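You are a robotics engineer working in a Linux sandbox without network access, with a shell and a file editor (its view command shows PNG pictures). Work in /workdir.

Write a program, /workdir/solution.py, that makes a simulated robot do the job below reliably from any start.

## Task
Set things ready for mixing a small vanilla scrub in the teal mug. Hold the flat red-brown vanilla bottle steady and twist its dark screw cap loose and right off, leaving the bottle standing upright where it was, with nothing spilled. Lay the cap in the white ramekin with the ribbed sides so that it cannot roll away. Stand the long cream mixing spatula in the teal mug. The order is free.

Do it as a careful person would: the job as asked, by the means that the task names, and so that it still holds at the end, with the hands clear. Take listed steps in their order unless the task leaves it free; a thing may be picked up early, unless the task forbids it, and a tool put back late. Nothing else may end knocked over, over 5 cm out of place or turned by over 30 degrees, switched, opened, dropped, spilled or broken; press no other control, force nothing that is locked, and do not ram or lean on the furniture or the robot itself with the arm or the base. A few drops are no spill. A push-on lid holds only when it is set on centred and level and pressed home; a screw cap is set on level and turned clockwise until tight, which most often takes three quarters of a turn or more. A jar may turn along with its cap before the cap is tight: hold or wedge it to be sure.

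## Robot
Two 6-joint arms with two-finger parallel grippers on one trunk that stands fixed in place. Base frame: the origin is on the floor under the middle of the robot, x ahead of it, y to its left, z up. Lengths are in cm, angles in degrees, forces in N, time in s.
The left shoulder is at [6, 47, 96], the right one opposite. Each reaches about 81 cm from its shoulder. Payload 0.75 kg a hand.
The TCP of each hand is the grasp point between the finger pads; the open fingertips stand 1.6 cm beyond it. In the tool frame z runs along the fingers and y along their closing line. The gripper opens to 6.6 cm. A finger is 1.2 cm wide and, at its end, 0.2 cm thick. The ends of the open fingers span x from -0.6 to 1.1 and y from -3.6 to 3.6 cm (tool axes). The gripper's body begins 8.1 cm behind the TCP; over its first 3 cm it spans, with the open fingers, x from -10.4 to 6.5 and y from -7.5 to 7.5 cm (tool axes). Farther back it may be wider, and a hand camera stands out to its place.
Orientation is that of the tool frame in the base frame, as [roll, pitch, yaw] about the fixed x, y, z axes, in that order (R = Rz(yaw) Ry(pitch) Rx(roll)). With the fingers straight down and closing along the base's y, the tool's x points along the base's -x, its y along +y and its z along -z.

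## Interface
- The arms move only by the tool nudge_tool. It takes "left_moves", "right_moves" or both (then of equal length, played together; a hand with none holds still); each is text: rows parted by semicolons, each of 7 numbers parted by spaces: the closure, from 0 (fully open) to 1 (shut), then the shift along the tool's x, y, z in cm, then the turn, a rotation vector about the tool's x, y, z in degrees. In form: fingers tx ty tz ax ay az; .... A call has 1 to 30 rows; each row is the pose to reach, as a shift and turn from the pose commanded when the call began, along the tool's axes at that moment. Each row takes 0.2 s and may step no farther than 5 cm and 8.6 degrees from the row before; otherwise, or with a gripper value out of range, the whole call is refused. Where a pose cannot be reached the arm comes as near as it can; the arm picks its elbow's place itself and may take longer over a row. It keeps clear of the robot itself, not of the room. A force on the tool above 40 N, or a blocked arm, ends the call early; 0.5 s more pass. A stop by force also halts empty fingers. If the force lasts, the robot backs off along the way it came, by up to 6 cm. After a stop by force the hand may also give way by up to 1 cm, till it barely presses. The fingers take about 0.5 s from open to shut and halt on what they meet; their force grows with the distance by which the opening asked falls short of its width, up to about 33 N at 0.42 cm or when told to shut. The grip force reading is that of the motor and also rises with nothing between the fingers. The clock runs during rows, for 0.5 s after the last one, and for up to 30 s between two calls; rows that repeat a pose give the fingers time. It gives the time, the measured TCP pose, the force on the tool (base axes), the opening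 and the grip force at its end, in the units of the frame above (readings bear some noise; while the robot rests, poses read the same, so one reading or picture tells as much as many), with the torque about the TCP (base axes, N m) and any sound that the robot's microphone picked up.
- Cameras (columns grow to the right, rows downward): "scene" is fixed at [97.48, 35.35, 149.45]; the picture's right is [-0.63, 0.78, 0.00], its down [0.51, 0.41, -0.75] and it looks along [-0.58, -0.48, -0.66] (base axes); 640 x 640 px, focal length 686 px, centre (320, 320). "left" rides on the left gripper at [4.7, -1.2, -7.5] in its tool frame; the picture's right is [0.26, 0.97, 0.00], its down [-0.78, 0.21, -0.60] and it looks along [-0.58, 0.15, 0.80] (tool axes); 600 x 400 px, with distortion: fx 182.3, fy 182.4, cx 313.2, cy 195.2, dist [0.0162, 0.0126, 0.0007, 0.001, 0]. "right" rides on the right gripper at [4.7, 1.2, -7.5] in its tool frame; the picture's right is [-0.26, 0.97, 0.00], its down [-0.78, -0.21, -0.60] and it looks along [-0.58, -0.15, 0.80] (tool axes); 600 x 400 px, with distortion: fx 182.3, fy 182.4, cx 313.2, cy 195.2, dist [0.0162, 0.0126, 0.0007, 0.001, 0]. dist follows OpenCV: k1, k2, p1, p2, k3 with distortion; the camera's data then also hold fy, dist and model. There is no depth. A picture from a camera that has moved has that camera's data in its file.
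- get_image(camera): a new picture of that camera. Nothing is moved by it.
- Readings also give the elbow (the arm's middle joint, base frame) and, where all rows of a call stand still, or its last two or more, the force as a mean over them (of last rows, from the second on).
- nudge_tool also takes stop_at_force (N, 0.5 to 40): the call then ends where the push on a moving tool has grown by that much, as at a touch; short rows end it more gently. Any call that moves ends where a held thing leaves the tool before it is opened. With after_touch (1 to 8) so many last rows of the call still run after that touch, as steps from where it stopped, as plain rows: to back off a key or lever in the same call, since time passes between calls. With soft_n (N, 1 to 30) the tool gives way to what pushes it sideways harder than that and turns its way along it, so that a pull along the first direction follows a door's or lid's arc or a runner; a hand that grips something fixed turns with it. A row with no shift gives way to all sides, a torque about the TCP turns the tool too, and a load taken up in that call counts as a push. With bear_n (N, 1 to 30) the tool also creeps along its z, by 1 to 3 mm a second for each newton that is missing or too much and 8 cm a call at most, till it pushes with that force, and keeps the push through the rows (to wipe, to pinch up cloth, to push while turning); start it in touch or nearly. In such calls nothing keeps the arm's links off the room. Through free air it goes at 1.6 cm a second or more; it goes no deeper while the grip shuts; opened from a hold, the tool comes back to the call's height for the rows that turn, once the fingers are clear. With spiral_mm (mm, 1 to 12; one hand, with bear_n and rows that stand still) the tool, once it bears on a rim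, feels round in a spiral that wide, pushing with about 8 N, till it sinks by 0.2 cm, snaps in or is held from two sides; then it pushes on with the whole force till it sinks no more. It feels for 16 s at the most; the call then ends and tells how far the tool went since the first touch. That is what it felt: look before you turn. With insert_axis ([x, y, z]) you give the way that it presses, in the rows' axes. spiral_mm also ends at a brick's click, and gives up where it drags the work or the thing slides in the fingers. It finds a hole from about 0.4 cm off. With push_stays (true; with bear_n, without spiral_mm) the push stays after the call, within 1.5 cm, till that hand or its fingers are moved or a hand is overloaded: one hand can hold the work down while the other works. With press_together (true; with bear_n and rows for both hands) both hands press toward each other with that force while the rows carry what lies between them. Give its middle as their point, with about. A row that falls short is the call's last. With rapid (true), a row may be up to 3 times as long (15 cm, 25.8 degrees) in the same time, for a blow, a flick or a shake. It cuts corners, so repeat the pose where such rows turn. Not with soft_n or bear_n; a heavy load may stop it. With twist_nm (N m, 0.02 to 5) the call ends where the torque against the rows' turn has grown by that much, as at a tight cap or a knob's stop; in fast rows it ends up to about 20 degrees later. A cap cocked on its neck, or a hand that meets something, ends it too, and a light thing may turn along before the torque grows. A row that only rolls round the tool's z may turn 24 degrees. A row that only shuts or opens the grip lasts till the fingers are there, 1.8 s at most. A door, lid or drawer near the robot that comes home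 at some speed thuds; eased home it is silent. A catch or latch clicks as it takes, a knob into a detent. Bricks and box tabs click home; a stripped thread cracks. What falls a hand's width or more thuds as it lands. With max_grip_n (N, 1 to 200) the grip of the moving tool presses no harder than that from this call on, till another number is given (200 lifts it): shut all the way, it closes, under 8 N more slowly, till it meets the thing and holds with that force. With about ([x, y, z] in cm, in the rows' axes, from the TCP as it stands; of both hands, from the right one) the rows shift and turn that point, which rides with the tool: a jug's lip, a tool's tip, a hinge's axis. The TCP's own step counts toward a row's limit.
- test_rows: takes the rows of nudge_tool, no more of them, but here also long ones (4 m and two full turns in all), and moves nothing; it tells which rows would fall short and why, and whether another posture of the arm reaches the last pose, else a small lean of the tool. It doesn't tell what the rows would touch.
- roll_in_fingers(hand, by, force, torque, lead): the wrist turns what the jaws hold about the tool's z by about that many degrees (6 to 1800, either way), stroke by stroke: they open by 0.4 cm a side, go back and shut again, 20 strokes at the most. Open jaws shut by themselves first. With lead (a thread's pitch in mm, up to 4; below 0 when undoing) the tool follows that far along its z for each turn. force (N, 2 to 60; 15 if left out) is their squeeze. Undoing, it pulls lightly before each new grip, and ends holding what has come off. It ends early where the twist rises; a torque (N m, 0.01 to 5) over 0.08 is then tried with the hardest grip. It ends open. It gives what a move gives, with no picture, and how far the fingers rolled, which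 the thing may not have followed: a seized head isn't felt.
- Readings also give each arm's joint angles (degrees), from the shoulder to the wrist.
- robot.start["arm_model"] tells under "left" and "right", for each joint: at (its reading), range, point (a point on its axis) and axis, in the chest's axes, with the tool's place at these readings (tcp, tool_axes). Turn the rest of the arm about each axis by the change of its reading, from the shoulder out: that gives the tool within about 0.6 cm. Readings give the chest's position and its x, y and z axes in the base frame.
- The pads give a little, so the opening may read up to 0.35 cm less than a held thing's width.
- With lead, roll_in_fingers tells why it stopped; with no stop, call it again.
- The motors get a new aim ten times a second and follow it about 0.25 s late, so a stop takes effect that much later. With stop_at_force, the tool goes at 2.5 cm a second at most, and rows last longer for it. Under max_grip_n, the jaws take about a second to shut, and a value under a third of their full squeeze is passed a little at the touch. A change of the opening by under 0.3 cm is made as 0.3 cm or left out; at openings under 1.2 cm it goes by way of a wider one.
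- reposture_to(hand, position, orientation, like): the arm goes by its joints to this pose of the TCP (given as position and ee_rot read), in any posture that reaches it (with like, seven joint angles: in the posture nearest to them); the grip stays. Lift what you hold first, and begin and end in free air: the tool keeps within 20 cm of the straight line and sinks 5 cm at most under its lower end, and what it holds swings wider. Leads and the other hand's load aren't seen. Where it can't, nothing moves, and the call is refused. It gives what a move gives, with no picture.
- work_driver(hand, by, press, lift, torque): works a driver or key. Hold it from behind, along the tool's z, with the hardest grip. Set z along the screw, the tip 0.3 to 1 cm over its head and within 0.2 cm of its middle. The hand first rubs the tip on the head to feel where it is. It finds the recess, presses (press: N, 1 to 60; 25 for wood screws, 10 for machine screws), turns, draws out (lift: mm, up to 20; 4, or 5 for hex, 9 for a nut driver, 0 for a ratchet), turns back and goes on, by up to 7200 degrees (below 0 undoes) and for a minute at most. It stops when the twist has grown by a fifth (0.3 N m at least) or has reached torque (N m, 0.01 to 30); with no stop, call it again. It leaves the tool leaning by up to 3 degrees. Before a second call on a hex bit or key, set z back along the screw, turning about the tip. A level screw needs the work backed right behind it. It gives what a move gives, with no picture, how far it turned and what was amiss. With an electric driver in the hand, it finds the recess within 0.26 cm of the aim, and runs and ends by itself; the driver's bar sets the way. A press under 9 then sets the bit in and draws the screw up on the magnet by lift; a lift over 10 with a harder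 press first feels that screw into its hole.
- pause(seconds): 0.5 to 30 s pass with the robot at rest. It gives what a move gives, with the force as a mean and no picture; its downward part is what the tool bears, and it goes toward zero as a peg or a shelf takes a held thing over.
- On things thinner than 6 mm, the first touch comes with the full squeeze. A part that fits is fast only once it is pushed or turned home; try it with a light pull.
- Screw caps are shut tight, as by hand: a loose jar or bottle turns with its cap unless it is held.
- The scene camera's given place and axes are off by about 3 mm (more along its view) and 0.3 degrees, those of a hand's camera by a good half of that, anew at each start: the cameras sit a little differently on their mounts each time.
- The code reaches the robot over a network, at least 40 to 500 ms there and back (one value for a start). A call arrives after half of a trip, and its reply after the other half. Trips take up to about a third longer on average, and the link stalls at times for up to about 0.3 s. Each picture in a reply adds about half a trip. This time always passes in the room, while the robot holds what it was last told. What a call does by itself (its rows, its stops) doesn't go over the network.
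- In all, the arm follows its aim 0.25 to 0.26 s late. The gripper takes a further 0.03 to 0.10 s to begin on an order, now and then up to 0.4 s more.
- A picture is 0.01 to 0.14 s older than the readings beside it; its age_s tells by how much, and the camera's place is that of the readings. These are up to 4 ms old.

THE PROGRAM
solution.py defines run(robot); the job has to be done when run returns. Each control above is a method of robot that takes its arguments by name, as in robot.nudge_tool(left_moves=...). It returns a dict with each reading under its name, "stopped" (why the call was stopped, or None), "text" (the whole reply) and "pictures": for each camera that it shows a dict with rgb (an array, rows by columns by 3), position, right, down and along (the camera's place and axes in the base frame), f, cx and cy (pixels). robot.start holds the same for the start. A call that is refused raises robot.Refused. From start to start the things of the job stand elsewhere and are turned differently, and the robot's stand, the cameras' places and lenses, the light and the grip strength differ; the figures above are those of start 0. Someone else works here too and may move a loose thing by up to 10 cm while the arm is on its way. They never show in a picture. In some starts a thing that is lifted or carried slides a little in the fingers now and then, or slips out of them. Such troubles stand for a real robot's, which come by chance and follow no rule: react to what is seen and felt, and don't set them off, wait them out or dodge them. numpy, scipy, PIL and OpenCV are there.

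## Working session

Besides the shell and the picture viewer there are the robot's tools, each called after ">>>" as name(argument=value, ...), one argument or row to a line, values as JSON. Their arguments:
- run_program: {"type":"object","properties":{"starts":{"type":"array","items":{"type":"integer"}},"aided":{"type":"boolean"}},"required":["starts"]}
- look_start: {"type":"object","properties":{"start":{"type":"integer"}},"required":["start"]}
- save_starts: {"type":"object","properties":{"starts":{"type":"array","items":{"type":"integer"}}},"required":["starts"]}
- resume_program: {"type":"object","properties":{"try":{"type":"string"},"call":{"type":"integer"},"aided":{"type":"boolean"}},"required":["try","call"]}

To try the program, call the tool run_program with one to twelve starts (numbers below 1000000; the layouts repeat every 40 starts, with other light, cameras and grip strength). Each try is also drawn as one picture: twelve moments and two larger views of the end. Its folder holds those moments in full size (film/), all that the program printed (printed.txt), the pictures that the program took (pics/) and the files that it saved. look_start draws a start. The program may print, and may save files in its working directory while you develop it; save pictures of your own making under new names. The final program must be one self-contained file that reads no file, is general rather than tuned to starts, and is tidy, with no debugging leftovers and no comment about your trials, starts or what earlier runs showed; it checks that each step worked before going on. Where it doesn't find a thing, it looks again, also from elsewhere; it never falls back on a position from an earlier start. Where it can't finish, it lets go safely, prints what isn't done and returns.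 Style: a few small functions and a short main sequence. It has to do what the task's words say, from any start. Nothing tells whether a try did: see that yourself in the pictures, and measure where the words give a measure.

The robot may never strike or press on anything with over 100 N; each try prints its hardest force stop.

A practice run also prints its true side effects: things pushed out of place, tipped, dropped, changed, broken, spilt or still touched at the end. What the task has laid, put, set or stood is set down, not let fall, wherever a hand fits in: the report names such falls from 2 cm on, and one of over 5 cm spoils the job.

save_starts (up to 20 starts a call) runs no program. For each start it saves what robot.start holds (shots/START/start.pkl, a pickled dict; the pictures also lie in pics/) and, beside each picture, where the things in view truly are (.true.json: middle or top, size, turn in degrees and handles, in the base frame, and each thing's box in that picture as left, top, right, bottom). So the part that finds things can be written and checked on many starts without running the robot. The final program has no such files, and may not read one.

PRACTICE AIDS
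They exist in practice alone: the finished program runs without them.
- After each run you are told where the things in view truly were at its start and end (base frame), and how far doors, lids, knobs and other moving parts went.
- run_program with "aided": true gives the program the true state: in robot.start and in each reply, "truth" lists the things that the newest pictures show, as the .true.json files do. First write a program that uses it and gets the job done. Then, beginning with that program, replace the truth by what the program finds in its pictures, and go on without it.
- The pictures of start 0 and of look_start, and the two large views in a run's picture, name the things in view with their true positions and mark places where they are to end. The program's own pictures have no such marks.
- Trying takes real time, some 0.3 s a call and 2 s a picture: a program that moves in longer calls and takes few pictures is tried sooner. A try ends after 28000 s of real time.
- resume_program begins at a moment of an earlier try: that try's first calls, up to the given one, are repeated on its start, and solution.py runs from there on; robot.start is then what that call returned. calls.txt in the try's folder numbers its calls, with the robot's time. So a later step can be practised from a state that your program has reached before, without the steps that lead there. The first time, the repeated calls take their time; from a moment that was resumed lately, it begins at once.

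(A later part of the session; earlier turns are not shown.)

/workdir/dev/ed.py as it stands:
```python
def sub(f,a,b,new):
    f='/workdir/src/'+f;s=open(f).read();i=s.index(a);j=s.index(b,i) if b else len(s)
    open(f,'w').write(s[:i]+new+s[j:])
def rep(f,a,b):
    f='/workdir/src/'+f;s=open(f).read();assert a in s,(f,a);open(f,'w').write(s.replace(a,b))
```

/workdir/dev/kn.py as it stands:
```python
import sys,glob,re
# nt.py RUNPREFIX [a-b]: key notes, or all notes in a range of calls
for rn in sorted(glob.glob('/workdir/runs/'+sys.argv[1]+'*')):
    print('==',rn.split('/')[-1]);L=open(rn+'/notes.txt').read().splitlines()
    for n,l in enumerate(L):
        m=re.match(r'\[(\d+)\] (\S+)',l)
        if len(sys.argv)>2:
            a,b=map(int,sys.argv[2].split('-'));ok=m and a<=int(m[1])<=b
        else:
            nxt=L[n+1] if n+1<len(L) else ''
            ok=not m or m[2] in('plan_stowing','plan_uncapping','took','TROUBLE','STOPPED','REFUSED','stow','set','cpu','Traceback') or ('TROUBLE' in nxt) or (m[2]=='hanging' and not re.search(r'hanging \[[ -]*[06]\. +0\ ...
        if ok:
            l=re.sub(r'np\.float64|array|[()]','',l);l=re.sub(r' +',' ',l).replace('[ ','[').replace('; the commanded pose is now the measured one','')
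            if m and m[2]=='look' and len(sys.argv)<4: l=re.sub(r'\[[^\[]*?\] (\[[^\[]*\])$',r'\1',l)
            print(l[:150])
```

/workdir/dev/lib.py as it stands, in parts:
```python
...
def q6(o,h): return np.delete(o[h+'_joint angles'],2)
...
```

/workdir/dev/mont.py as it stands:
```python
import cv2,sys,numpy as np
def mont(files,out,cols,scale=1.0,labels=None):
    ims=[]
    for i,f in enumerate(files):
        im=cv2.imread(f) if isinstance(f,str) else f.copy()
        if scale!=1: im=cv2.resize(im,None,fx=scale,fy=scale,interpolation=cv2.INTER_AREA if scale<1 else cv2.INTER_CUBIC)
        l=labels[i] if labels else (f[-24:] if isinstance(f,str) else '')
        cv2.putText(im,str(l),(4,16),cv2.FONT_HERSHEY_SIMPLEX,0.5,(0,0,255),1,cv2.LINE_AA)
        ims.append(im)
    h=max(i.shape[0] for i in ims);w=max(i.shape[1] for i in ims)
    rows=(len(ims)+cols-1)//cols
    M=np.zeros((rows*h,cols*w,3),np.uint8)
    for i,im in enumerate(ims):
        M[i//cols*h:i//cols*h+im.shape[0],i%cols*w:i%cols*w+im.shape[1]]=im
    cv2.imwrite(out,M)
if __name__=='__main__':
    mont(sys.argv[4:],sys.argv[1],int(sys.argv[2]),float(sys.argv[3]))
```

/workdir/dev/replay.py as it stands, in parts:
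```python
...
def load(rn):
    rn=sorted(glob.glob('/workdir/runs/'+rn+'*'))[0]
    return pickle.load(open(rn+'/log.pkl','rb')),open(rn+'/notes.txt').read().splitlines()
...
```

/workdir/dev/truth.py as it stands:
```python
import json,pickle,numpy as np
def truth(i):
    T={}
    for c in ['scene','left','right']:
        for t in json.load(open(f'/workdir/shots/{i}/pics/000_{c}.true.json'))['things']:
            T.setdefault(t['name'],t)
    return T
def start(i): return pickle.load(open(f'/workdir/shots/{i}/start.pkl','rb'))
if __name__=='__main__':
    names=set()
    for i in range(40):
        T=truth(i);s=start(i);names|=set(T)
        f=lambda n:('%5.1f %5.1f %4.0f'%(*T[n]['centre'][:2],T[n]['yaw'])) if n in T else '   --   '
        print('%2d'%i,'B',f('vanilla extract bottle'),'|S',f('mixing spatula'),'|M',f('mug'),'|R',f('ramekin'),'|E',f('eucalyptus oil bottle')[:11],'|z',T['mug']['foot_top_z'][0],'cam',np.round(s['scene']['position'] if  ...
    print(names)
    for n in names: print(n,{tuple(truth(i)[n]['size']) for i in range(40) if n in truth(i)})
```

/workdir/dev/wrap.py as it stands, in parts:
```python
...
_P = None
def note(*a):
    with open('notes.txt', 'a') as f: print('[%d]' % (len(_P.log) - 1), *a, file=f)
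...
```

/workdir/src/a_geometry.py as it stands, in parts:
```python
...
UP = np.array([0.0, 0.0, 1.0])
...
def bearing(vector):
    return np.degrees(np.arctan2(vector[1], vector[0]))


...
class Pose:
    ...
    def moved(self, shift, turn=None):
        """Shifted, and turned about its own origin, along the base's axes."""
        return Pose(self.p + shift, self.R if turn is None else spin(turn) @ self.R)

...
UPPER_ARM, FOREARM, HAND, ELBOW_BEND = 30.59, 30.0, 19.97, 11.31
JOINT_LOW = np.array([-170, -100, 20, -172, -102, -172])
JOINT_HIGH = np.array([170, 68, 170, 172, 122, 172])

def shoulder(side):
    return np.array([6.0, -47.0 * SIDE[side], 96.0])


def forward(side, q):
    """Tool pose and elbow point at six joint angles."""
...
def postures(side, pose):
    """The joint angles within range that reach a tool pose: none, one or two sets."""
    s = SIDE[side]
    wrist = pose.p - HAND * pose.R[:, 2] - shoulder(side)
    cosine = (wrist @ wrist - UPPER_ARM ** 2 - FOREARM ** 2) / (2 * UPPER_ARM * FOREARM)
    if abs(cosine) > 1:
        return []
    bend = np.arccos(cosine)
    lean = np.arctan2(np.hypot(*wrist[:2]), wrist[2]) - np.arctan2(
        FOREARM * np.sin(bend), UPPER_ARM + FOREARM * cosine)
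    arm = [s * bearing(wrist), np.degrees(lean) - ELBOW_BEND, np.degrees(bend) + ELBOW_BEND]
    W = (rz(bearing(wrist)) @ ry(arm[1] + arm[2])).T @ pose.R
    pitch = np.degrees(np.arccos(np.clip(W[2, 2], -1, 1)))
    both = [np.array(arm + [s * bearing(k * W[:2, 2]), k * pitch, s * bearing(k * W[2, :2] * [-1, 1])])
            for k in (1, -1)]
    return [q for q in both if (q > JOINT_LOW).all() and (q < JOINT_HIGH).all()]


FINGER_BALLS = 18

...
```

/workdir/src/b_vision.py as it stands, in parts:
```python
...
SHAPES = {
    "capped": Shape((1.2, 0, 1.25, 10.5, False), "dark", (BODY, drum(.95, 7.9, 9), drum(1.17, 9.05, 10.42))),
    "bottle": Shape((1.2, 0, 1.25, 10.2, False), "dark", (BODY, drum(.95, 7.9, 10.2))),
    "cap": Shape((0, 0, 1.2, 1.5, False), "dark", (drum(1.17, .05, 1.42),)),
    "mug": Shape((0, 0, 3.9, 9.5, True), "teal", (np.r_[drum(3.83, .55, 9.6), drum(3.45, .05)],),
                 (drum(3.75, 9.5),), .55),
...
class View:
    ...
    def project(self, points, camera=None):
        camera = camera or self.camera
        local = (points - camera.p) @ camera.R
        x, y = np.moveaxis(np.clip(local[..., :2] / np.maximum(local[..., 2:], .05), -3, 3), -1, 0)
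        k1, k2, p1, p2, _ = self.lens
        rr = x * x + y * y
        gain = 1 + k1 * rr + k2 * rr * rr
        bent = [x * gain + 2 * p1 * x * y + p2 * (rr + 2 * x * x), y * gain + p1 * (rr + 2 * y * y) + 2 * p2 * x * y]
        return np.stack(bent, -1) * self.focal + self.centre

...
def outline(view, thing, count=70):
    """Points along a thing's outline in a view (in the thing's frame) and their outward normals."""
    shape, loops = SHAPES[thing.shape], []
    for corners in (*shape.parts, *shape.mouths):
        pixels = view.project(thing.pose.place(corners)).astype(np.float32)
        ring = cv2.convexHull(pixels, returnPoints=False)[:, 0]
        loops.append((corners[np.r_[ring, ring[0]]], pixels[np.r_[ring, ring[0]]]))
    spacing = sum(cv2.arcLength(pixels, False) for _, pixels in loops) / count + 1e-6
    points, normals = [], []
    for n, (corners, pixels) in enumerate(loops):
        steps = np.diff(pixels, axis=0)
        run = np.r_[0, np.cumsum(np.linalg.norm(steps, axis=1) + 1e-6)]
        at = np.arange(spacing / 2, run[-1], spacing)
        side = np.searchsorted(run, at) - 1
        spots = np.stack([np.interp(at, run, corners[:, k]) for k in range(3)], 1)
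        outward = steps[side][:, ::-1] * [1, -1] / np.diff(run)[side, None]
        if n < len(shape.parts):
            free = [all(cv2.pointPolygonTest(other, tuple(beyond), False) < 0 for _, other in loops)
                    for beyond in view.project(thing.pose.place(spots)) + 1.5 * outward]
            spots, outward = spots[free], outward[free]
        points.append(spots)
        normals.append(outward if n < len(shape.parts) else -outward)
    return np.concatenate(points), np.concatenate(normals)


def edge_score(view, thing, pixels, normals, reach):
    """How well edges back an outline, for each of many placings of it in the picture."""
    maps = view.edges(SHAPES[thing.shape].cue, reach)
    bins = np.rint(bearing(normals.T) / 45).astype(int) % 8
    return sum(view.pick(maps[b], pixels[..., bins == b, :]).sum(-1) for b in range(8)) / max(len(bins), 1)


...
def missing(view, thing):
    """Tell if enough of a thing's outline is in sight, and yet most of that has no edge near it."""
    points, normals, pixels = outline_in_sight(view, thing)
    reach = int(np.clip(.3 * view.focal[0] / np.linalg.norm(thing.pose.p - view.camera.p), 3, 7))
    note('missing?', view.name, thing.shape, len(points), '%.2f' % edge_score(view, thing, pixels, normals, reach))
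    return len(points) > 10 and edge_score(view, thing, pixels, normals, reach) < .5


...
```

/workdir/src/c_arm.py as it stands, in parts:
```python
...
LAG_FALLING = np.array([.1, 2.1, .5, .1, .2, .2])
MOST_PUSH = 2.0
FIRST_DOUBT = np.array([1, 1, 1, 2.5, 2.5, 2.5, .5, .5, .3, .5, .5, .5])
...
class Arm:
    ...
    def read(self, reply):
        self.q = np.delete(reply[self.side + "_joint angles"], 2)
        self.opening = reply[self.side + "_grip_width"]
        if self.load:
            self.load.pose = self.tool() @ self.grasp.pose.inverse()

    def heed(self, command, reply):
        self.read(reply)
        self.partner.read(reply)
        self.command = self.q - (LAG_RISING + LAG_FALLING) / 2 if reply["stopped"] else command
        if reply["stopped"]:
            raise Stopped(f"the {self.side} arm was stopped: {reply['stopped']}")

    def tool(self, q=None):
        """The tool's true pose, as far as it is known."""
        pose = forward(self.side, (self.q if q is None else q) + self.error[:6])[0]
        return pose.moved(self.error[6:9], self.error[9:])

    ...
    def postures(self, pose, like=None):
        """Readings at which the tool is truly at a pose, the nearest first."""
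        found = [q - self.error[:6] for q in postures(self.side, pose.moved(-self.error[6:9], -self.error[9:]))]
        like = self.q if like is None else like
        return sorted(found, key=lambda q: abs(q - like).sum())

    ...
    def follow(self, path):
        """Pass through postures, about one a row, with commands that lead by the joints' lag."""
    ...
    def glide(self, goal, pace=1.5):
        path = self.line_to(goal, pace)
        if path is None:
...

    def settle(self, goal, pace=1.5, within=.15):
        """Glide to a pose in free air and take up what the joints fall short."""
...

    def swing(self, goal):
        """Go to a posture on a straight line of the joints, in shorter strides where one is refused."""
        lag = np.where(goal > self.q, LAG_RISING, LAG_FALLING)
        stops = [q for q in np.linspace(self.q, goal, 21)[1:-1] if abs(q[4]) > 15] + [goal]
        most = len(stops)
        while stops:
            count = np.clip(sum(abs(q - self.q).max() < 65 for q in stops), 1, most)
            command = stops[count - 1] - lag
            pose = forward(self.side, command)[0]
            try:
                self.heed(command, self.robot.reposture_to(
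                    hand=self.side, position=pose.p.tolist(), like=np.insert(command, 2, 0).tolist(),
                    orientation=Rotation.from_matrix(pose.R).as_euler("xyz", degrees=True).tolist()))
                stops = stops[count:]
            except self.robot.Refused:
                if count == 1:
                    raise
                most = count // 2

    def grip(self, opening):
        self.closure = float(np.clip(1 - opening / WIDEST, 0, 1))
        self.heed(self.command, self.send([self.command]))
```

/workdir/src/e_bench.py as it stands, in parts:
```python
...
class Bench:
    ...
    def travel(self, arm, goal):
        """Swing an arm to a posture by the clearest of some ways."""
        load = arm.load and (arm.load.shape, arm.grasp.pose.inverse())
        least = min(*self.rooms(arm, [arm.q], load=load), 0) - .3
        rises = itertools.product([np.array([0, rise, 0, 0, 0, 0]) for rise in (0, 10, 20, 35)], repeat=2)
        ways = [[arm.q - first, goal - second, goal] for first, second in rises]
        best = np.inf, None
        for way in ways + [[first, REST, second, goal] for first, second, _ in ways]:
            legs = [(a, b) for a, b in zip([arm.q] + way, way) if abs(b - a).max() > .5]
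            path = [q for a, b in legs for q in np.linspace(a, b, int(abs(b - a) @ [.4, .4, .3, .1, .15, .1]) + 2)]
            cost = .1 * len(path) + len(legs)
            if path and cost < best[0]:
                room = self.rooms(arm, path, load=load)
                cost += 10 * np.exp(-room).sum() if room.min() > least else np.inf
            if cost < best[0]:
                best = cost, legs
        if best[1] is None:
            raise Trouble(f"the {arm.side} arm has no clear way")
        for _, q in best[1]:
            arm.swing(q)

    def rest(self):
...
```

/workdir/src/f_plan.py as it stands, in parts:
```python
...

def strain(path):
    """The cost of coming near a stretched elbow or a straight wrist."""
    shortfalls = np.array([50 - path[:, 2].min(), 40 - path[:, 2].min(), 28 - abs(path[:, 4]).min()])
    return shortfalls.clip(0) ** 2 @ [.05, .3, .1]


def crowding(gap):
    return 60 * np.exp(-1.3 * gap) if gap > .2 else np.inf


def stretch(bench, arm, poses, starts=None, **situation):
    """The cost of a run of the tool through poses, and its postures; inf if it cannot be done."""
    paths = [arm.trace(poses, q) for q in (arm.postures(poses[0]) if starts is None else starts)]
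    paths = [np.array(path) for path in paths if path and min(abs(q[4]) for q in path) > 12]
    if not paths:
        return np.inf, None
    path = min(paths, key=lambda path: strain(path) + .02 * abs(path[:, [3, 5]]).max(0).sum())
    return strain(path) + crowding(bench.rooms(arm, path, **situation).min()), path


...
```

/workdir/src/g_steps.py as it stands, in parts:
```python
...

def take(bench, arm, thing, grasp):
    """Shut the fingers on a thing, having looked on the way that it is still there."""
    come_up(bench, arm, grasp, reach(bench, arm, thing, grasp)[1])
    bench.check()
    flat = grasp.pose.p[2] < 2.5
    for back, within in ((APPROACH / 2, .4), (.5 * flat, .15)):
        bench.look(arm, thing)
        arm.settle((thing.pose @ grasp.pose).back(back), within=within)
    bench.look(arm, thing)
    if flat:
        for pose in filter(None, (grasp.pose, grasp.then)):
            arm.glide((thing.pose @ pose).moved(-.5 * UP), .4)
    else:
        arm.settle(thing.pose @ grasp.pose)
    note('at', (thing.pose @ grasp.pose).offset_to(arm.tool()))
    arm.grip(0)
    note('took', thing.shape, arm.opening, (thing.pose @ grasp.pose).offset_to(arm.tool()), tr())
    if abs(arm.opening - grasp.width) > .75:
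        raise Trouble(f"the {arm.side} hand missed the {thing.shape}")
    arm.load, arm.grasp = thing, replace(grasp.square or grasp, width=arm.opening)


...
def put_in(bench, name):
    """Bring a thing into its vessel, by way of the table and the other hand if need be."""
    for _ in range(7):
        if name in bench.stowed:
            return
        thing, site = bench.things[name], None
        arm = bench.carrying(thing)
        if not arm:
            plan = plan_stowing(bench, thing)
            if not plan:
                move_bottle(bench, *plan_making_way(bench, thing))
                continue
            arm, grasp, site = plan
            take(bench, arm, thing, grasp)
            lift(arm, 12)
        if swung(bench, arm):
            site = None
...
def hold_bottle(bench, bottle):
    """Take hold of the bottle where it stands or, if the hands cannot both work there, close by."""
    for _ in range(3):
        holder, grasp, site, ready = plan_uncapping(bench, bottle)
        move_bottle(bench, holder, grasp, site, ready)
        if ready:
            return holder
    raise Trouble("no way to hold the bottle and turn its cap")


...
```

>>> run_program(
  starts=[42],
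  aided=true,
)

```text
start 42: the program ran to its end; ended at 90 s after 41 calls; force stops 0; side effects: none; picture: runs/021_start42/film.png
truly, at the start (base frame, cm): vanilla extract bottle middle [50.8, 7.8, 81.1], turned -131.0 degrees; vanilla cap middle [50.8, 7.8, 85.8], turned -131.0 degrees; table ramekin top [30.1, 12.9, 76.8], turned -4.0 degrees; mixing spatula middle [50.6, 19.2, 76.2], turned 148.0 degrees; mug middle [51.4, -6.1, 80.7], turned 17.0 degrees; ramekin middle [30.1, 12.9, 78.3], turned -4.0 degrees; lid middle [48.8, 31.1, 83.4], turned -25.0 degrees; eucalyptus oil bottle middle [48.8, 31.1, 80.0], turned -25.0 degrees; gift jar lid middle [60.5, 25.1, 81.1], turned -45.0 degrees; gift jar lid middle [57.6, 38.5, 81.1], turned -5.0 degrees
truly, at the end (base frame, cm): vanilla extract bottle middle [50.8, 7.8, 81.1], turned -131.0 degrees; vanilla cap middle [50.8, 7.8, 85.8], turned -131.0 degrees; table ramekin top [30.1, 12.9, 76.8], turned -4.0 degrees; mixing spatula middle [50.6, 19.2, 76.2], turned 148.0 degrees; mug middle [51.4, -6.1, 80.7], turned 17.0 degrees; ramekin middle [30.1, 12.9, 78.3], turned -4.0 degrees
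rep [51.0, 25.0, 68.0, 54.0, -16.0, -43.0] ok [51.0, 25.0, 69.0, 54.0, -15.0, -43.0]
rows 5 [51.0, 25.0, 68.0, 54.0, -16.0, -43.0] [51.0, 25.0, 68.0, 55.0, -16.0, -44.0]
rows 3 [41.0, 23.0, 74.0, 28.0, 17.0, -21.0] [41.0, 23.0, 75.0, 29.0, 17.0, -22.0]
rep [41.0, 23.0, 74.0, 28.0, -25.0, -21.0] ok [41.0, 23.0, 75.0, 27.0, -24.0, -20.0]
rep [51.0, 25.0, 68.0, 54.0, -16.0, -43.0] ok [51.0, 25.0, 69.0, 53.0, -16.0, -42.0]
rep [56.0, 9.0, 68.0, 64.0, -24.0, -52.0] ok [56.0, 9.0, 69.0, 64.0, -23.0, -52.0]
rows 5 [56.0, 9.0, 68.0, 64.0, -24.0, -52.0] [56.0, 9.0, 68.0, 64.0, -24.0, -52.0]
rows 3 [47.0, 2.0, 79.0, 40.0, 17.0, -33.0] [47.0, 2.0, 79.0, 41.0, 17.0, -34.0]
rep [47.0, 2.0, 79.0, 40.0, -25.0, -33.0] ok [47.0, 2.0, 79.0, 40.0, -24.0, -33.0]
rep [56.0, 9.0, 68.0, 64.0, -24.0, -52.0] ok [56.0, 9.0, 69.0, 64.0, -24.0, -52.0]
rep [41.0, 40.0, 56.0, -98.0, -23.0, 98.0] ok [41.0, 40.0, 57.0, -98.0, -22.0, 97.0]
rows 5 [41.0, 40.0, 56.0, -98.0, -23.0, 98.0] [41.0, 40.0, 56.0, -99.0, -23.0, 99.0]
rows 3 [38.0, 30.0, 65.0, -64.0, 17.0, 64.0] [38.0, 31.0, 65.0, -63.0, 17.0, 63.0]
rep [38.0, 30.0, 65.0, -64.0, -25.0, 64.0] ok [38.0, 31.0, 65.0, -65.0, -25.0, 65.0]
rep [41.0, 40.0, 56.0, -98.0, -23.0, 98.0] ok [41.0, 40.0, 57.0, -98.0, -23.0, 97.0]
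rep [52.0, 27.0, 71.0, 60.0, 22.0, 9.0] ok [52.0, 27.0, 71.0, 61.0, 21.0, 8.0]
rows 5 [52.0, 27.0, 71.0, 60.0, 22.0, 9.0] [52.0, 27.0, 71.0, 60.0, 22.0, 10.0]
rows 3 [52.0, 18.0, 71.0, 1.0, -39.0, 0.0] [52.0, 18.0, 71.0, 1.0, -39.0, -0.0]
rep [52.0, 18.0, 71.0, 1.0, 25.0, 0.0] ok [52.0, 18.0, 71.0, 1.0, 25.0, 0.0]
rep [52.0, 27.0, 71.0, 60.0, 22.0, 9.0] ok [52.0, 27.0, 71.0, 60.0, 22.0, 8.0]
rep [44.0, 36.0, 44.0, 64.0, 57.0, -80.0] ok [44.0, 37.0, 44.0, 63.0, 58.0, -80.0]
rows 5 [44.0, 36.0, 44.0, 64.0, 57.0, -80.0] [44.0, 36.0, 43.0, 63.0, 57.0, -80.0]
rows 3 [46.0, 36.0, 45.0, 0.0, 89.0, -137.0] [46.0, 36.0, 45.0, 0.0, 89.0, -137.0]
rep [46.0, 36.0, 45.0, 0.0, -25.0, -137.0] ok [46.0, 36.0, 46.0, -0.0, -24.0, -137.0]
rep [44.0, 36.0, 44.0, 64.0, 57.0, -80.0] ok [44.0, 37.0, 44.0, 63.0, 57.0, -80.0]
```

```bash
cd /workdir/dev; for s in mug ramekin spatula capped bottle; do echo "== $s"; grep -h "missing? .* $s " ../runs/020*/notes.txt | awk '{printf "%s%s:%s ", substr($3,1,1),$5,$6}'; echo; done; python kn.py 020_start43 93-101; grep -h "unsettled\|let_go" ../runs/020*/notes.txt | cut -c1-150; grep -h "check" ../runs/020*/notes.txt | awk '$4>.4 && $5<.75' | cut -c1-80 | head -20
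cat > t.py <<'P'
from lib import *
for rn in sorted(glob.glob('/workdir/runs/0[12][09]*')):
    try: L=pickle.load(open(rn+'/log.pkl','rb'));N=open(rn+'/notes.txt').read().splitlines()
    except Exception: continue
    for l in N:
        if 'took spatula' in l:
            k=int(l[1:].split(']')[0]);h=next(x for x in L[k][1] if x.endswith('moves'))[:-6]
            print(rn[-11:],q6(L[k][2],h)[1:3].round(),l.split(']')[1][13:45],*[np.array(L[j][2][h+'_contact_force']) for j in(k-2,k-1,k,k+1) if h+'_contact_force' in L[j][2]])
P
python t.py
```

```text
== mug
r1:0.49 l0:0.00 r3:0.77 l0:0.00 r17:0.62 l0:0.00 l0:0.00 r20:0.74 l0:0.00 r20:0.74 l2:0.00 r12:1.00 l24:0.50 l23:0.46 l22:0.48 l15:0.46 l20:0.50 r57:0.64 l21:0.46 l23:0.61 r60:0.59 l19:0.58 r58:0.61 l10:0.47 r53:0.51 
== ramekin
l34:0.96 l33:0.97 l33:1.00 l45:0.93 l46:0.98 l44:0.99 
== spatula
l21:0.98 l8:1.00 l4:1.00 l67:0.99 l67:0.98 l67:0.99 l10:0.94 l5:0.84 l6:0.99 l8:0.96 l5:0.11 l9:0.07 l15:0.96 l10:1.00 l6:1.00 l18:0.91 l6:0.92 l4:0.81 r54:0.98 r49:0.98 r47:0.98 l27:1.00 l17:0.99 l11:0.95 l51:1.00 l48:0.99 l42:0.92 l65:1.00 l65:0.99 l65:0.98 l66:0.88 l65:0.99 l64:0.94 l67:0.99 l65:1.00 l66:1.00 
== capped
r58:0.86 r56:0.94 r55:0.94 r56:0.90 r55:0.88 r55:0.94 r56:0.92 r55:0.85 r55:0.93 r58:0.99 r56:1.00 r55:1.00 l33:1.00 l33:0.99 l24:1.00 r58:0.98 r55:0.98 r55:0.95 
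== bottle

== 020_start43
[94] check mug 1.00 1.10 [-0.04 0.04 0. ]
[94] check capped 1.00 1.07 [0.04 -0.03 0. ]
[94] check spatula 1.00 1.08 [-0. -0.01 0. ]
[94] check ramekin 0.00 0.00 [0. 0. 0.]
[95] look left [58.64 16.97 76. ]
[95] missing? left spatula 8 0.96
[97] look left [58.64 16.97 76. ]
[97] missing? left spatula 5 0.11
[99] look left [58.64 16.97 76. ]
[99] missing? left spatula 9 0.07
[100] at [0.12 -0.02 -0.3 -0.21 -0.18 0.06]
[101] took spatula 0.0 [0.19 0. -0.29 -0.1 -0.37 0.01] ext [44.1, 9.8, 81.1] -178.0 cap [44.1, 9.8, 85.8] -178.0 pat [49.6, 19.3, 76.2] 131.0
[101] TROUBLE the left hand missed the spatula
[134] let_go [[0.8, 7.0, 0.3], [2.4, 4.0, 4.0], [1.5, 0.0, 7.0], [4.4, 4.0, 0.3], [6.1, 0.0, 3.0]]
[35] let_go [[0.0, 7.0, 0.3], [1.7, 4.0, 4.0], [0.7, 0.0, 7.0], [3.0, 4.0, 0.3], [4.3, 0.0, 3.0]]
[71] let_go [[0.0, 7.0, 0.3], [1.7, 4.0, 4.0], [0.7, 0.0, 7.0], [3.0, 4.0, 0.3], [4.3, 0.0, 3.0]]
[103] let_go [[0.9, 7.0, 0.3], [2.5, 4.0, 4.0], [1.6, 0.0, 7.0], [4.5, 4.0, 0.3], [6.3, 0.0, 3.0]]
[176] let_go [[0.9, 7.0, 0.3], [2.5, 4.0, 4.0], [1.6, 0.0, 7.0], [4.5, 4.0, 0.3], [6.4, 0.0, 3.0]]
[29] unsettled left [ 0.07 -0.02  0.02 -0.2  -0.07  0.24] [ 0.13  2.93 -0.39 -0.51  0.56  0.43]
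[43] let_go [[0.7, 7.0, 0.3], [2.3, 4.0, 4.0], [1.3, 0.0, 7.0], [4.1, 4.0, 0.3], [5.6, 0.0, 3.0]]
[81] let_go [[0.9, 7.0, 0.3], [2.9, 4.0, 4.0], [2.8, 0.0, 7.0], [4.6, 4.0, 0.3], [8.1, 0.0, 3.0]]
[101] unsettled right [ 0.09 -0.05  0.24  0.1  -0.15 -0.06] [-0.05  2.32 -0.18 -0.2   0.62 -0.2 ]
[106] unsettled right [ 0.14 -0.09  0.16  0.25  0.26 -0.06] [ 0.27  3.07 -0.46  1.01  0.67 -1.21]
[109] let_go [[2.2, 7.0, 0.3], [5.2, 4.0, 4.0], [5.7, 0.0, 7.0], [6.3, 4.0, 0.3], [10.7, 0.0, 3.0]]
[181] let_go [[2.8, 7.0, 0.3], [3.8, 4.0, 4.0], [2.5, 0.0, 7.0], [7.6, 4.0, 0.3], [8.5, 0.0, 3.0]]
[184] let_go [[2.5, 7.0, 0.3], [5.9, 4.0, 4.0], [7.2, 0.0, 7.0], [7.0, 4.0, 0.3], [11.7, 0.0, 3.0]]
[217] unsettled right [ 0.1   0.05  0.16 -0.06 -0.37 -0.04] [-0.2   2.9   1.31 -0.35  0.35  0.53]
[234] unsettled left [-0.06  0.01  0.07 -0.03  0.06  0.17] [ 0.27  3.67 -0.22 -0.01  0.14 -0.12]
[251] unsettled left [ 0.02 -0.    0.09  0.06 -0.04  0.05] [-0.13  3.61 -0.56 -0.38  0.29  0.39]
[268] let_go [[3.0, 7.0, 0.3], [4.4, 4.0, 4.0], [3.8, 0.0, 7.0], [7.8, 4.0, 0.3], [10.5, 0.0, 3.0]]
[275] let_go [[1.6, 7.0, 0.3], [3.4, 4.0, 4.0], [3.4, 0.0, 7.0], [5.1, 4.0, 0.3], [7.2, 0.0, 3.0]]
[34] unsettled left [ 0.01 -0.02  0.35 -0.19  0.08  0.01] [-0.12  2.77  0.02 -0.1  -0.05 -0.09]
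[62] let_go [[1.2, 7.0, 0.3], [2.9, 4.0, 4.0], [3.3, 0.0, 7.0], [4.8, 4.0, 0.3], [8.8, 0.0, 3.0]]
[96] unsettled left [-0.05 -0.03 -0.42 -0.03  0.4  -0.03] [-0.08  0.08  1.07 -0.39 -0.42 -0.13]
[154] let_go [[3.1, 7.0, 0.3], [4.5, 4.0, 4.0], [4.0, 0.0, 7.0], [8.1, 4.0, 0.3], [11.1, 0.0, 3.0]]
[160] let_go [[3.2, 7.0, 0.3], [6.5, 4.0, 4.0], [9.6, 0.0, 7.0], [7.6, 4.0, 0.3], [13.2, 0.0, 3.0]]
[155] unsettled left [ 0.14  0.27 -0.11  0.27  0.11  0.06] [-0.07  2.6  -1.05  0.65  0.41 -0.49]
[171] let_go [[0.9, 7.0, 0.3], [2.3, 4.0, 4.0], [1.3, 0.0, 7.0], [4.3, 4.0, 0.3], [5.5, 0.0, 3.0]]
[38] let_go [[2.6, 7.0, 0.3], [4.5, 4.0, 4.0], [3.7, 0.0, 7.0], [6.0, 4.0, 0.3], [7.6, 0.0, 3.0]]
[56] let_go [[2.0, 7.0, 0.3], [2.5, 4.0, 4.0], [1.2, 0.0, 7.0], [4.4, 4.0, 0.3], [5.2, 0.0, 3.0]]
[95] let_go [[0.1, 7.0, 0.3], [3.1, 4.0, 0.3], [4.3, 0.0, 3.0]]
[152] let_go [[0.9, 7.0, 0.3], [3.7, 4.0, 4.0], [4.6, 0.0, 7.0], [4.5, 4.0, 0.3], [11.1, 0.0, 3.0]]
[172] unsettled right [ 0.01  0.21  0.44  0.25 -0.33  0.08] [ 0.02  2.67 -0.06  0.09 -0.04  0.02]
[233] let_go [[2.2, 7.0, 0.3], [5.1, 4.0, 4.0], [7.2, 0.0, 7.0], [6.4, 4.0, 0.3], [10.8, 0.0, 3.0]]
[241] let_go [[0.3, 7.0, 0.3], [1.9, 4.0, 4.0], [0.8, 0.0, 7.0], [3.3, 4.0, 0.3], [4.5, 0.0, 3.0]]
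/010_start8 [34. 98.]  1.31 [ 0.2  -0.16  0.03 -0.38 - [-22.   15.4  26.1] [-14.7  11.3  23.7] [-0.5  1.3 -9. ]
019_start40 [55. 56.]  1.13 [ 0.06 -0.05 -0.4  -0.29   [-20.2  13.6   5.6] [-14.2  10.5   4.7] [-1.4  0.2 -8.6]
019_start40 [61. 54.]  1.3 [ 0.01  0.28  0.22  0.43 -0 [-14.2 -18.8  10.7] [-12.9 -17.6   8.3] [ 1.1  0.8 -8.3]
019_start42 [40. 85.]  1.16 [ 0.14 -0.19 -0.18 -0.25 - [ 2.9 -0.3  5.8] [0.  0.4 8. ] [ 2.2 -1.9 -6.5]
019_start43 [64. 39.]  1.28 [ 0.15 -0.09 -0.43  0.17 - [-29.7  18.6   3.4] [-23.7  14.8   3.1] [-4.3  1.7 -1.7]
019_start44 [41. 90.]  1.01 [ 0.13 -0.08 -0.29 -0.08 - [-13.9   9.    9.4] [-12.8   8.6   7.3] [-3.   2.9 -9.5]
019_start44 [34. 97.]  1.26 [-0.06 -0.08 -0.48 -0.15   [ 1.9 -1.4  5. ] [-0.5 -1.   6.2] [-2.7  1.7 -9.6]
019_start44 [34. 98.]  1.2 [-0.   -0.09 -0.48 -0.24 -0 [-6.5  4.4  4.5] [-1.4  2.9  5.3] [ -2.6   2.2 -10.1]
019_start44 [34. 98.]  1.2 [-0.1  -0.03 -0.64  0.02  0 [-13.2   8.6   3.9] [-12.5   8.2   3.1] [-3.1  1.6 -9.3]
019_start46 [60. 46.]  1.05 [-0.04 -0.1  -0.17 -0.24 - [-5.   6.8  9. ] [-12.3  13.7   8.5] [-0.9  0.6 -7.8]
019_start68 [57. 57.]  1.15 [ 0.38 -0.15  0.02 -0.42 - [-16.5  21.6   8.1] [-18.9  21.5  10.1] [-12.1  15.2   8.2] [-2.2  2.2 -8.4]
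020_start42 [42. 85.]  1.12 [ 0.29 -0.16 -0.21 -0.51 - [-6.4  2.   5.1] [-9.1  4.5  4.8] [ 0.8 -0.4 -9.3]
020_start43 [60. 48.]  1.22 [ 0.17 -0.17 -0.53  0.05 - [-24.6  14.3   4.3] [-8.4  4.6  3.8] [ 18.4 -10.    2.5]
020_start43 [60. 48.]  1.22 [ 0.18 -0.1  -0.37 -0.04 - [-15.1   9.1   4.4] [-25.6  15.1   3.9] [ 0.3 -0.3  0.1]
020_start43 [63. 42.]  0.0 [ 0.19  0.   -0.29 -0.1  -0 [-28.9  17.1   5.5] [-28.3  17.1   5.5] [-25.4  14.7   5.8]
020_start43 [57. 51.]  1.28 [ 0.04 -0.05 -0.41 -0.12 - [ 1.6 -1.5  5.4] [ 8.7 -6.1  7.4] [-3.7  2.1 -8.6]
020_start45 [45. 82.]  1.12 [ 0.19 -0.15 -0.08 -0.53 - [-15.   12.6   8.7] [-2.5  2.4  5.6] [-1.4  1.3 -9.6]
020_start45 [61. 49.]  1.16 [ 0.19  0.24  0.05  0.54 - [-19.6 -21.2   7.6] [ -9.8 -11.6   7.2] [-2.6 -1.7 -7.8]
020_start46 [57. 52.]  1.12 [ 0.41  0.26 -0.18 -0.2  - [ 8.3 -9.8 10.8] [ 6.6 -6.8 11.7] [-0.1 -0.1 -7.1]
020_start68 [54. 67.]  1.19 [-2.64  3.85  0.02 -0.48 - [-17.1  15.2  10.8] [-3.9  6.9  5.4] [-7.8 10.3  7. ] [ 2.6 -1.  -7.4]
020_start79 [68. 32.]  0.0 [ 0.34 -0.21  0.64 -0.55 -0 [-8.5  5.8  5.4] [-29.7  25.9   5.7] [ 7.  -7.3  6.3]
020_start79 [47. 74.]  1.29 [-3.15  4.69  0.11 -0.1  - [-23.   15.6  10. ] [ 15.2 -14.4  -1.9] [ 4.9 -5.1  0.2] [ 0.5 -0.9 -8.9]
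```

```bash
cd /workdir/dev; cat > /tmp/e.py <<'P'
import sys;sys.path.insert(0,'/workdir/dev')
from ed import *
sub('a_geometry.py','JOINT_LOW = ','def shoulder','''JOINT_LOW = np.array([-174, -103, 20, -174, -104, -174])
JOINT_HIGH = np.array([174, 69.8, 174, 174, 125, 174])


def in_range(q, margin=0):
    return np.all((JOINT_LOW + margin < q) & (q < JOINT_HIGH - margin))


''')
rep('a_geometry.py','"""The joint angles within range that reach a tool pose: none, one or two sets."""','"""The joint angles that reach a tool pose: two sets, or none."""')
sub('a_geometry.py','    both = [np.array(arm','FINGER_BALLS','''    return [np.array(arm + [s * bearing(k * W[:2, 2]), k * pitch, s * bearing(k * W[2, :2] * [-1, 1])])
            for k in (1, -1)]


''')
rep('c_arm.py','return sorted(found, key=','return sorted(filter(in_range, found), key=')
rep('c_arm.py','MOST_PUSH = 2.0','MOST_PUSH = 2.5')
sub('c_arm.py','    def swing(','    def grip(','''    def swing(self, way):
        """Pass through postures on straight lines of the joints, then pin the robot's command to the last one."""
        lines = [np.linspace(a, b, int(abs(b - a).max() / 6) + 2)[1:] for a, b in zip([self.q] + way, way)]
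        self.follow(list(np.concatenate(lines)))
        pose = forward(self.side, self.command)[0]
        with contextlib.suppress(self.robot.Refused):
            self.heed(self.command, self.robot.reposture_to(
                hand=self.side, position=pose.p.tolist(), like=np.insert(self.command, 2, 0).tolist(),
                orientation=Rotation.from_matrix(pose.R).as_euler("xyz", degrees=True).tolist()))
        note('swing', self.side, self.q - way[-1])

''')
rep('e_bench.py','''        for _, q in best[1]:
            arm.swing(q)
''','''        arm.swing([q for _, q in best[1]])
''')
rep('b_vision.py','-3, 3), -1, 0)','-2.2, 2.2), -1, 0)')
rep('b_vision.py','spacing = sum(cv2.arcLength(pixels, False) for _, pixels in loops) / count + 1e-6','spacing = np.clip(sum(cv2.arcLength(pixels, False) for _, pixels in loops) / count, .1, 12)')
rep('b_vision.py','return len(points) > 10 and edge_score(view, thing, pixels, normals, reach) < .5','return len(points) > 12 and edge_score(view, thing, pixels, normals, reach) < .53 * SHAPES[thing.shape].usual')
sub('f_plan.py','def strain','def crowding','''def strain(path):
    """The cost of coming near a stretched elbow, a straight wrist or the end of the shoulder's range."""
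    elbow, wrist, lean = path[:, 2].min(), abs(path[:, 4]).min(), path[:, 1].max()
    return np.clip([50 - elbow, 40 - elbow, 28 - wrist, lean - 62], 0, None) ** 2 @ [.05, .3, .1, .4]


''')
rep('f_plan.py','if path and min(abs(q[4]) for q in path) > 12]','if path and in_range(path, 3) and min(abs(q[4]) for q in path) > 12]')
rep('g_steps.py','''def take(''','''def touch_down(arm, pose):
    """Lower the fingertips to a pose and on, till the table holds them back; gives the shift that was needed."""
    for depth in (.6, 1, 1.4):
        arm.glide(pose.moved(-depth * UP), .4)
        note('touch', depth, arm.tool().p[2] - pose.p[2], _P.log[-1][2][arm.side + '_contact_force'])
        if arm.tool().p[2] - pose.p[2] + depth > .3:
            break
    return -depth * UP


def take(''')
sub('g_steps.py','        for pose in filter(None','    else:\n        arm.settle(thing.pose @ grasp.pose)','''        shift = touch_down(arm, thing.pose @ grasp.pose)
        if grasp.then:
            arm.glide((thing.pose @ grasp.then).moved(shift), .4)
''')
P
python /tmp/e.py; cd ..; bash dev/mk.sh; cd dev
(python p2.py $(seq 0 19) > /tmp/a.txt 2>&1 & python p2.py $(seq 20 39) > /tmp/b.txt 2>&1; wait); cat /tmp/a.txt /tmp/b.txt | sed 's/plan_stowing //;s/np.float64//g;s/array//;s/spatula //' | awk '$2>50 || $2=="inf" || NF<5 || /making/'
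(python p1.py $(seq 0 19) > /tmp/a.txt 2>&1 & python p1.py $(seq 20 39) > /tmp/b.txt 2>&1; wait); cat /tmp/a.txt /tmp/b.txt | sed 's/plan_uncapping //'
```

```text
1665 solution.py
0 88.2 ('left', (-4.0), (0.0), None, ([   7.,  -12., -118.]))
3 59.5 ('left', (-5.0), (20.0), None, ([-6., -0., 30.]))
7 77.2 ('left', (-3.0), (20.0), None, ([  -8.,    3., -120.]))
14 51.7 ('left', (-0.0), (30.0), None, ([ -3.,  -1., -30.]))
17 51.8 ('left', (-3.0), (40.0), ((18.0), (0.0)), ([ 1., -2., 30.]))
22 62.5 ('left', (3.0), (20.0), None, ([ -2.,  -7., -30.]))
23 61.0 ('left', (-3.0), (20.0), None, ([  -8.,    4., -150.]))
25 96.2 ('left', (-2.0), (40.0), None, ([-20.,   8., -90.]))
26 52.6 ('left', (-5.0), (20.0), None, ([  2., -13.,   0.]))
28 84.7 ('left', (-5.0), (40.0), ((-50.0), (5.0)), None)
29 234.9 ('left', (-2.0), (30.0), ((35.0), (0.0)), ([ -4.,  -7., -30.]))
31 69.4 ('left', (-2.0), (30.0), None, ([  -5.,   -7., -118.]))
32 164.5 ('left', (-4.0), (20.0), ((-50.0), (5.0)), ([-15., -17., -90.]))
33 68.8 ('left', (1.0), (20.0), None, ([-0.,  1., 30.]))
39 inf None
plan_making_way 76.98627564042619 [-4.5 -3.3  0.   0.   0.   0. ]
0 49.7 l w4.6 t75 [0, 0, 0] True hold 23 q3 67 q5 47 | twist 19 t20 q3 46 q5 57 gap 1.1 cap 38 | 0s
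1 69.7 l w2.5 t75 [0, 0, 0] True hold 37 q3 98 q5 55 | twist 25 t20 q3 40 q5 61 gap 1.1 cap 38 | 0s
2 116.0 l w4.6 t25 [-4, 3, 0] False | 22s
3 35.4 r w4.6 t60 [0, 0, 0] True hold 15 q3 60 q5 40 | twist 15 t20 q3 65 q5 46 gap 1.2 cap 16 | 1s
4 139.7 l w4.6 t25 [-9, -6, 0] False | 21s
5 138.8 l w2.2 t25 [-7, 1, 30] False | 35s
6 107.7 r w4.6 t60 [-2, 5, 30] True hold 15 q3 93 q5 31 | twist 19 t35 q3 58 q5 38 gap 1.1 cap 20 | 31s
7 58.8 r w2.5 t68 [0, 0, 0] True hold 46 q3 76 q5 44 | twist 10 t20 q3 50 q5 50 gap 1.6 cap 16 | 0s
8 55.2 l w2.5 t52 [0, 0, 0] True hold 28 q3 86 q5 34 | twist 20 t20 q3 44 q5 52 gap 1.0 cap 17 | 0s
9 160.5 l w2.5 t25 [-16, 7, 30] False | 38s
10 139.7 r w2.5 t0 [-3, 14, 0] False | 26s
11 119.8 l w2.5 t25 [-5, 5, 0] False | 19s
12 167.9 r w2.2 t45 [-14, 14, 0] False | 34s
13 51.1 r w4.6 t68 [0, 0, 0] True hold 19 q3 103 q5 43 | twist 27 t48 q3 43 q5 20 gap 1.3 cap 24 | 1s
14 17.3 r w2.5 t60 [0, 0, 0] True hold 3 q3 91 q5 30 | twist 11 t20 q3 57 q5 48 gap 1.5 cap 17 | 1s
15 64.9 r w4.6 t80 [0, 0, 0] True hold 26 q3 80 q5 40 | twist 30 t20 q3 38 q5 61 gap 0.9 cap 16 | 0s
16 101.1 l w2.5 t60 [-3, -9, -30] True hold 5 q3 78 q5 42 | twist 10 t20 q3 56 q5 48 gap 1.6 cap 21 | 13s
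17 30.5 r w2.5 t52 [0, 0, 0] True hold 10 q3 42 q5 81 | twist 15 t20 q3 54 q5 54 gap 1.2 cap 16 | 0s
18 36.9 r w4.6 t60 [0, 0, 0] True hold 15 q3 94 q5 46 | twist 16 t20 q3 64 q5 46 gap 1.2 cap 16 | 1s
19 131.5 l w4.6 t25 [-6, -3, 0] False | 26s
20 20.3 r w2.5 t60 [0, 0, 0] True hold 6 q3 52 q5 27 | twist 10 t20 q3 56 q5 49 gap 1.6 cap 16 | 1s
21 125.5 l w4.6 t25 [-6, 5, 0] False | 26s
22 165.9 l w2.2 t45 [-12, -3, 30] False | 15s
23 75.2 l w2.5 t52 [0, 0, 0] True hold 40 q3 87 q5 14 | twist 26 t48 q3 52 q5 32 gap 0.8 cap 26 | 1s
24 66.1 l w2.5 t52 [0, 0, 0] True hold 13 q3 86 q5 23 | twist 39 t20 q3 38 q5 54 gap 0.8 cap inf | 0s
25 120.1 l w2.5 t52 [-1, -2, -30] True hold 11 q3 46 q5 75 | twist 30 t20 q3 38 q5 61 gap 0.9 cap 16 | 19s
26 133.9 l w2.5 t50 [-6, -7, 0] False | 26s
27 142.8 l w2.5 t60 [-13, -7, -60] True hold 3 q3 86 q5 50 | twist 19 t20 q3 44 q5 57 gap 1.3 cap 16 | 18s
28 105.8 l w4.6 t80 [0, 0, 0] True hold 46 q3 82 q5 43 | twist 48 t20 q3 35 q5 61 gap 0.7 cap 20 | 5s
29 149.0 r w4.6 t25 [5, -1, -30] False | 12s
30 32.7 l w2.5 t60 [0, 0, 0] True hold 8 q3 72 q5 79 | twist 21 t20 q3 64 q5 50 gap 1.7 cap 20 | 1s
31 89.2 l w4.6 t68 [0, 0, 0] True hold 26 q3 82 q5 26 | twist 58 t48 q3 33 q5 19 gap 1.4 cap 30 | 4s
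32 98.4 r w2.5 t68 [-2, 2, 60] True hold 7 q3 88 q5 47 | twist 16 t20 q3 44 q5 59 gap 1.4 cap 16 | 9s
33 31.1 r w2.5 t75 [0, 0, 0] True hold 21 q3 58 q5 25 | twist 7 t0 q3 67 q5 70 gap 1.7 cap 12 | 1s
34 52.8 r w4.6 t75 [0, 0, 0] True hold 23 q3 71 q5 37 | twist 21 t20 q3 49 q5 57 gap 0.9 cap 16 | 0s
35 146.5 l w2.5 t50 [-9, -7, 0] False | 45s
36 59.2 l w2.5 t60 [0, 0, 0] True hold 34 q3 97 q5 41 | twist 19 t20 q3 40 q5 59 gap 1.2 cap inf | 0s
37 45.4 r w4.6 t80 [0, 0, 0] True hold 26 q3 73 q5 33 | twist 13 t0 q3 71 q5 68 gap 1.2 cap 12 | 1s
38 108.6 l w2.5 t0 [-4, 2, 0] False | 18s
39 121.2 l w2.5 t25 [-4, 3, -30] False | 27s
```

```bash
cd /workdir; ls; ls runs | tail -5; wc -l src/*; cat dev/mk.sh
```

```text
__pycache__
dev
pics
runs
shots
solution.py
src
start0
020_start45
020_start46
020_start68
020_start79
021_start42
  174 src/a_geometry.py
  319 src/b_vision.py
  130 src/c_arm.py
  138 src/d_map.py
  173 src/e_bench.py
  308 src/f_plan.py
  343 src/g_steps.py
 1585 total
#!/bin/bash
# mk.sh [final | extra files...]
cd /workdir
python - "$@" <<'P'
import sys,glob
parts=[open(f).read().rstrip('\n') for f in sorted(glob.glob('src/[a-y]_*.py'))]
if sys.argv[1:]!=['final']: parts+=[open(f'dev/{n}.py').read().strip('\n') for n in sys.argv[1:]+['wrap']]
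open('solution.py','w').write('\n\n\n'.join(parts)+'\n')
P
python -m py_compile solution.py && wc -l solution.py
```

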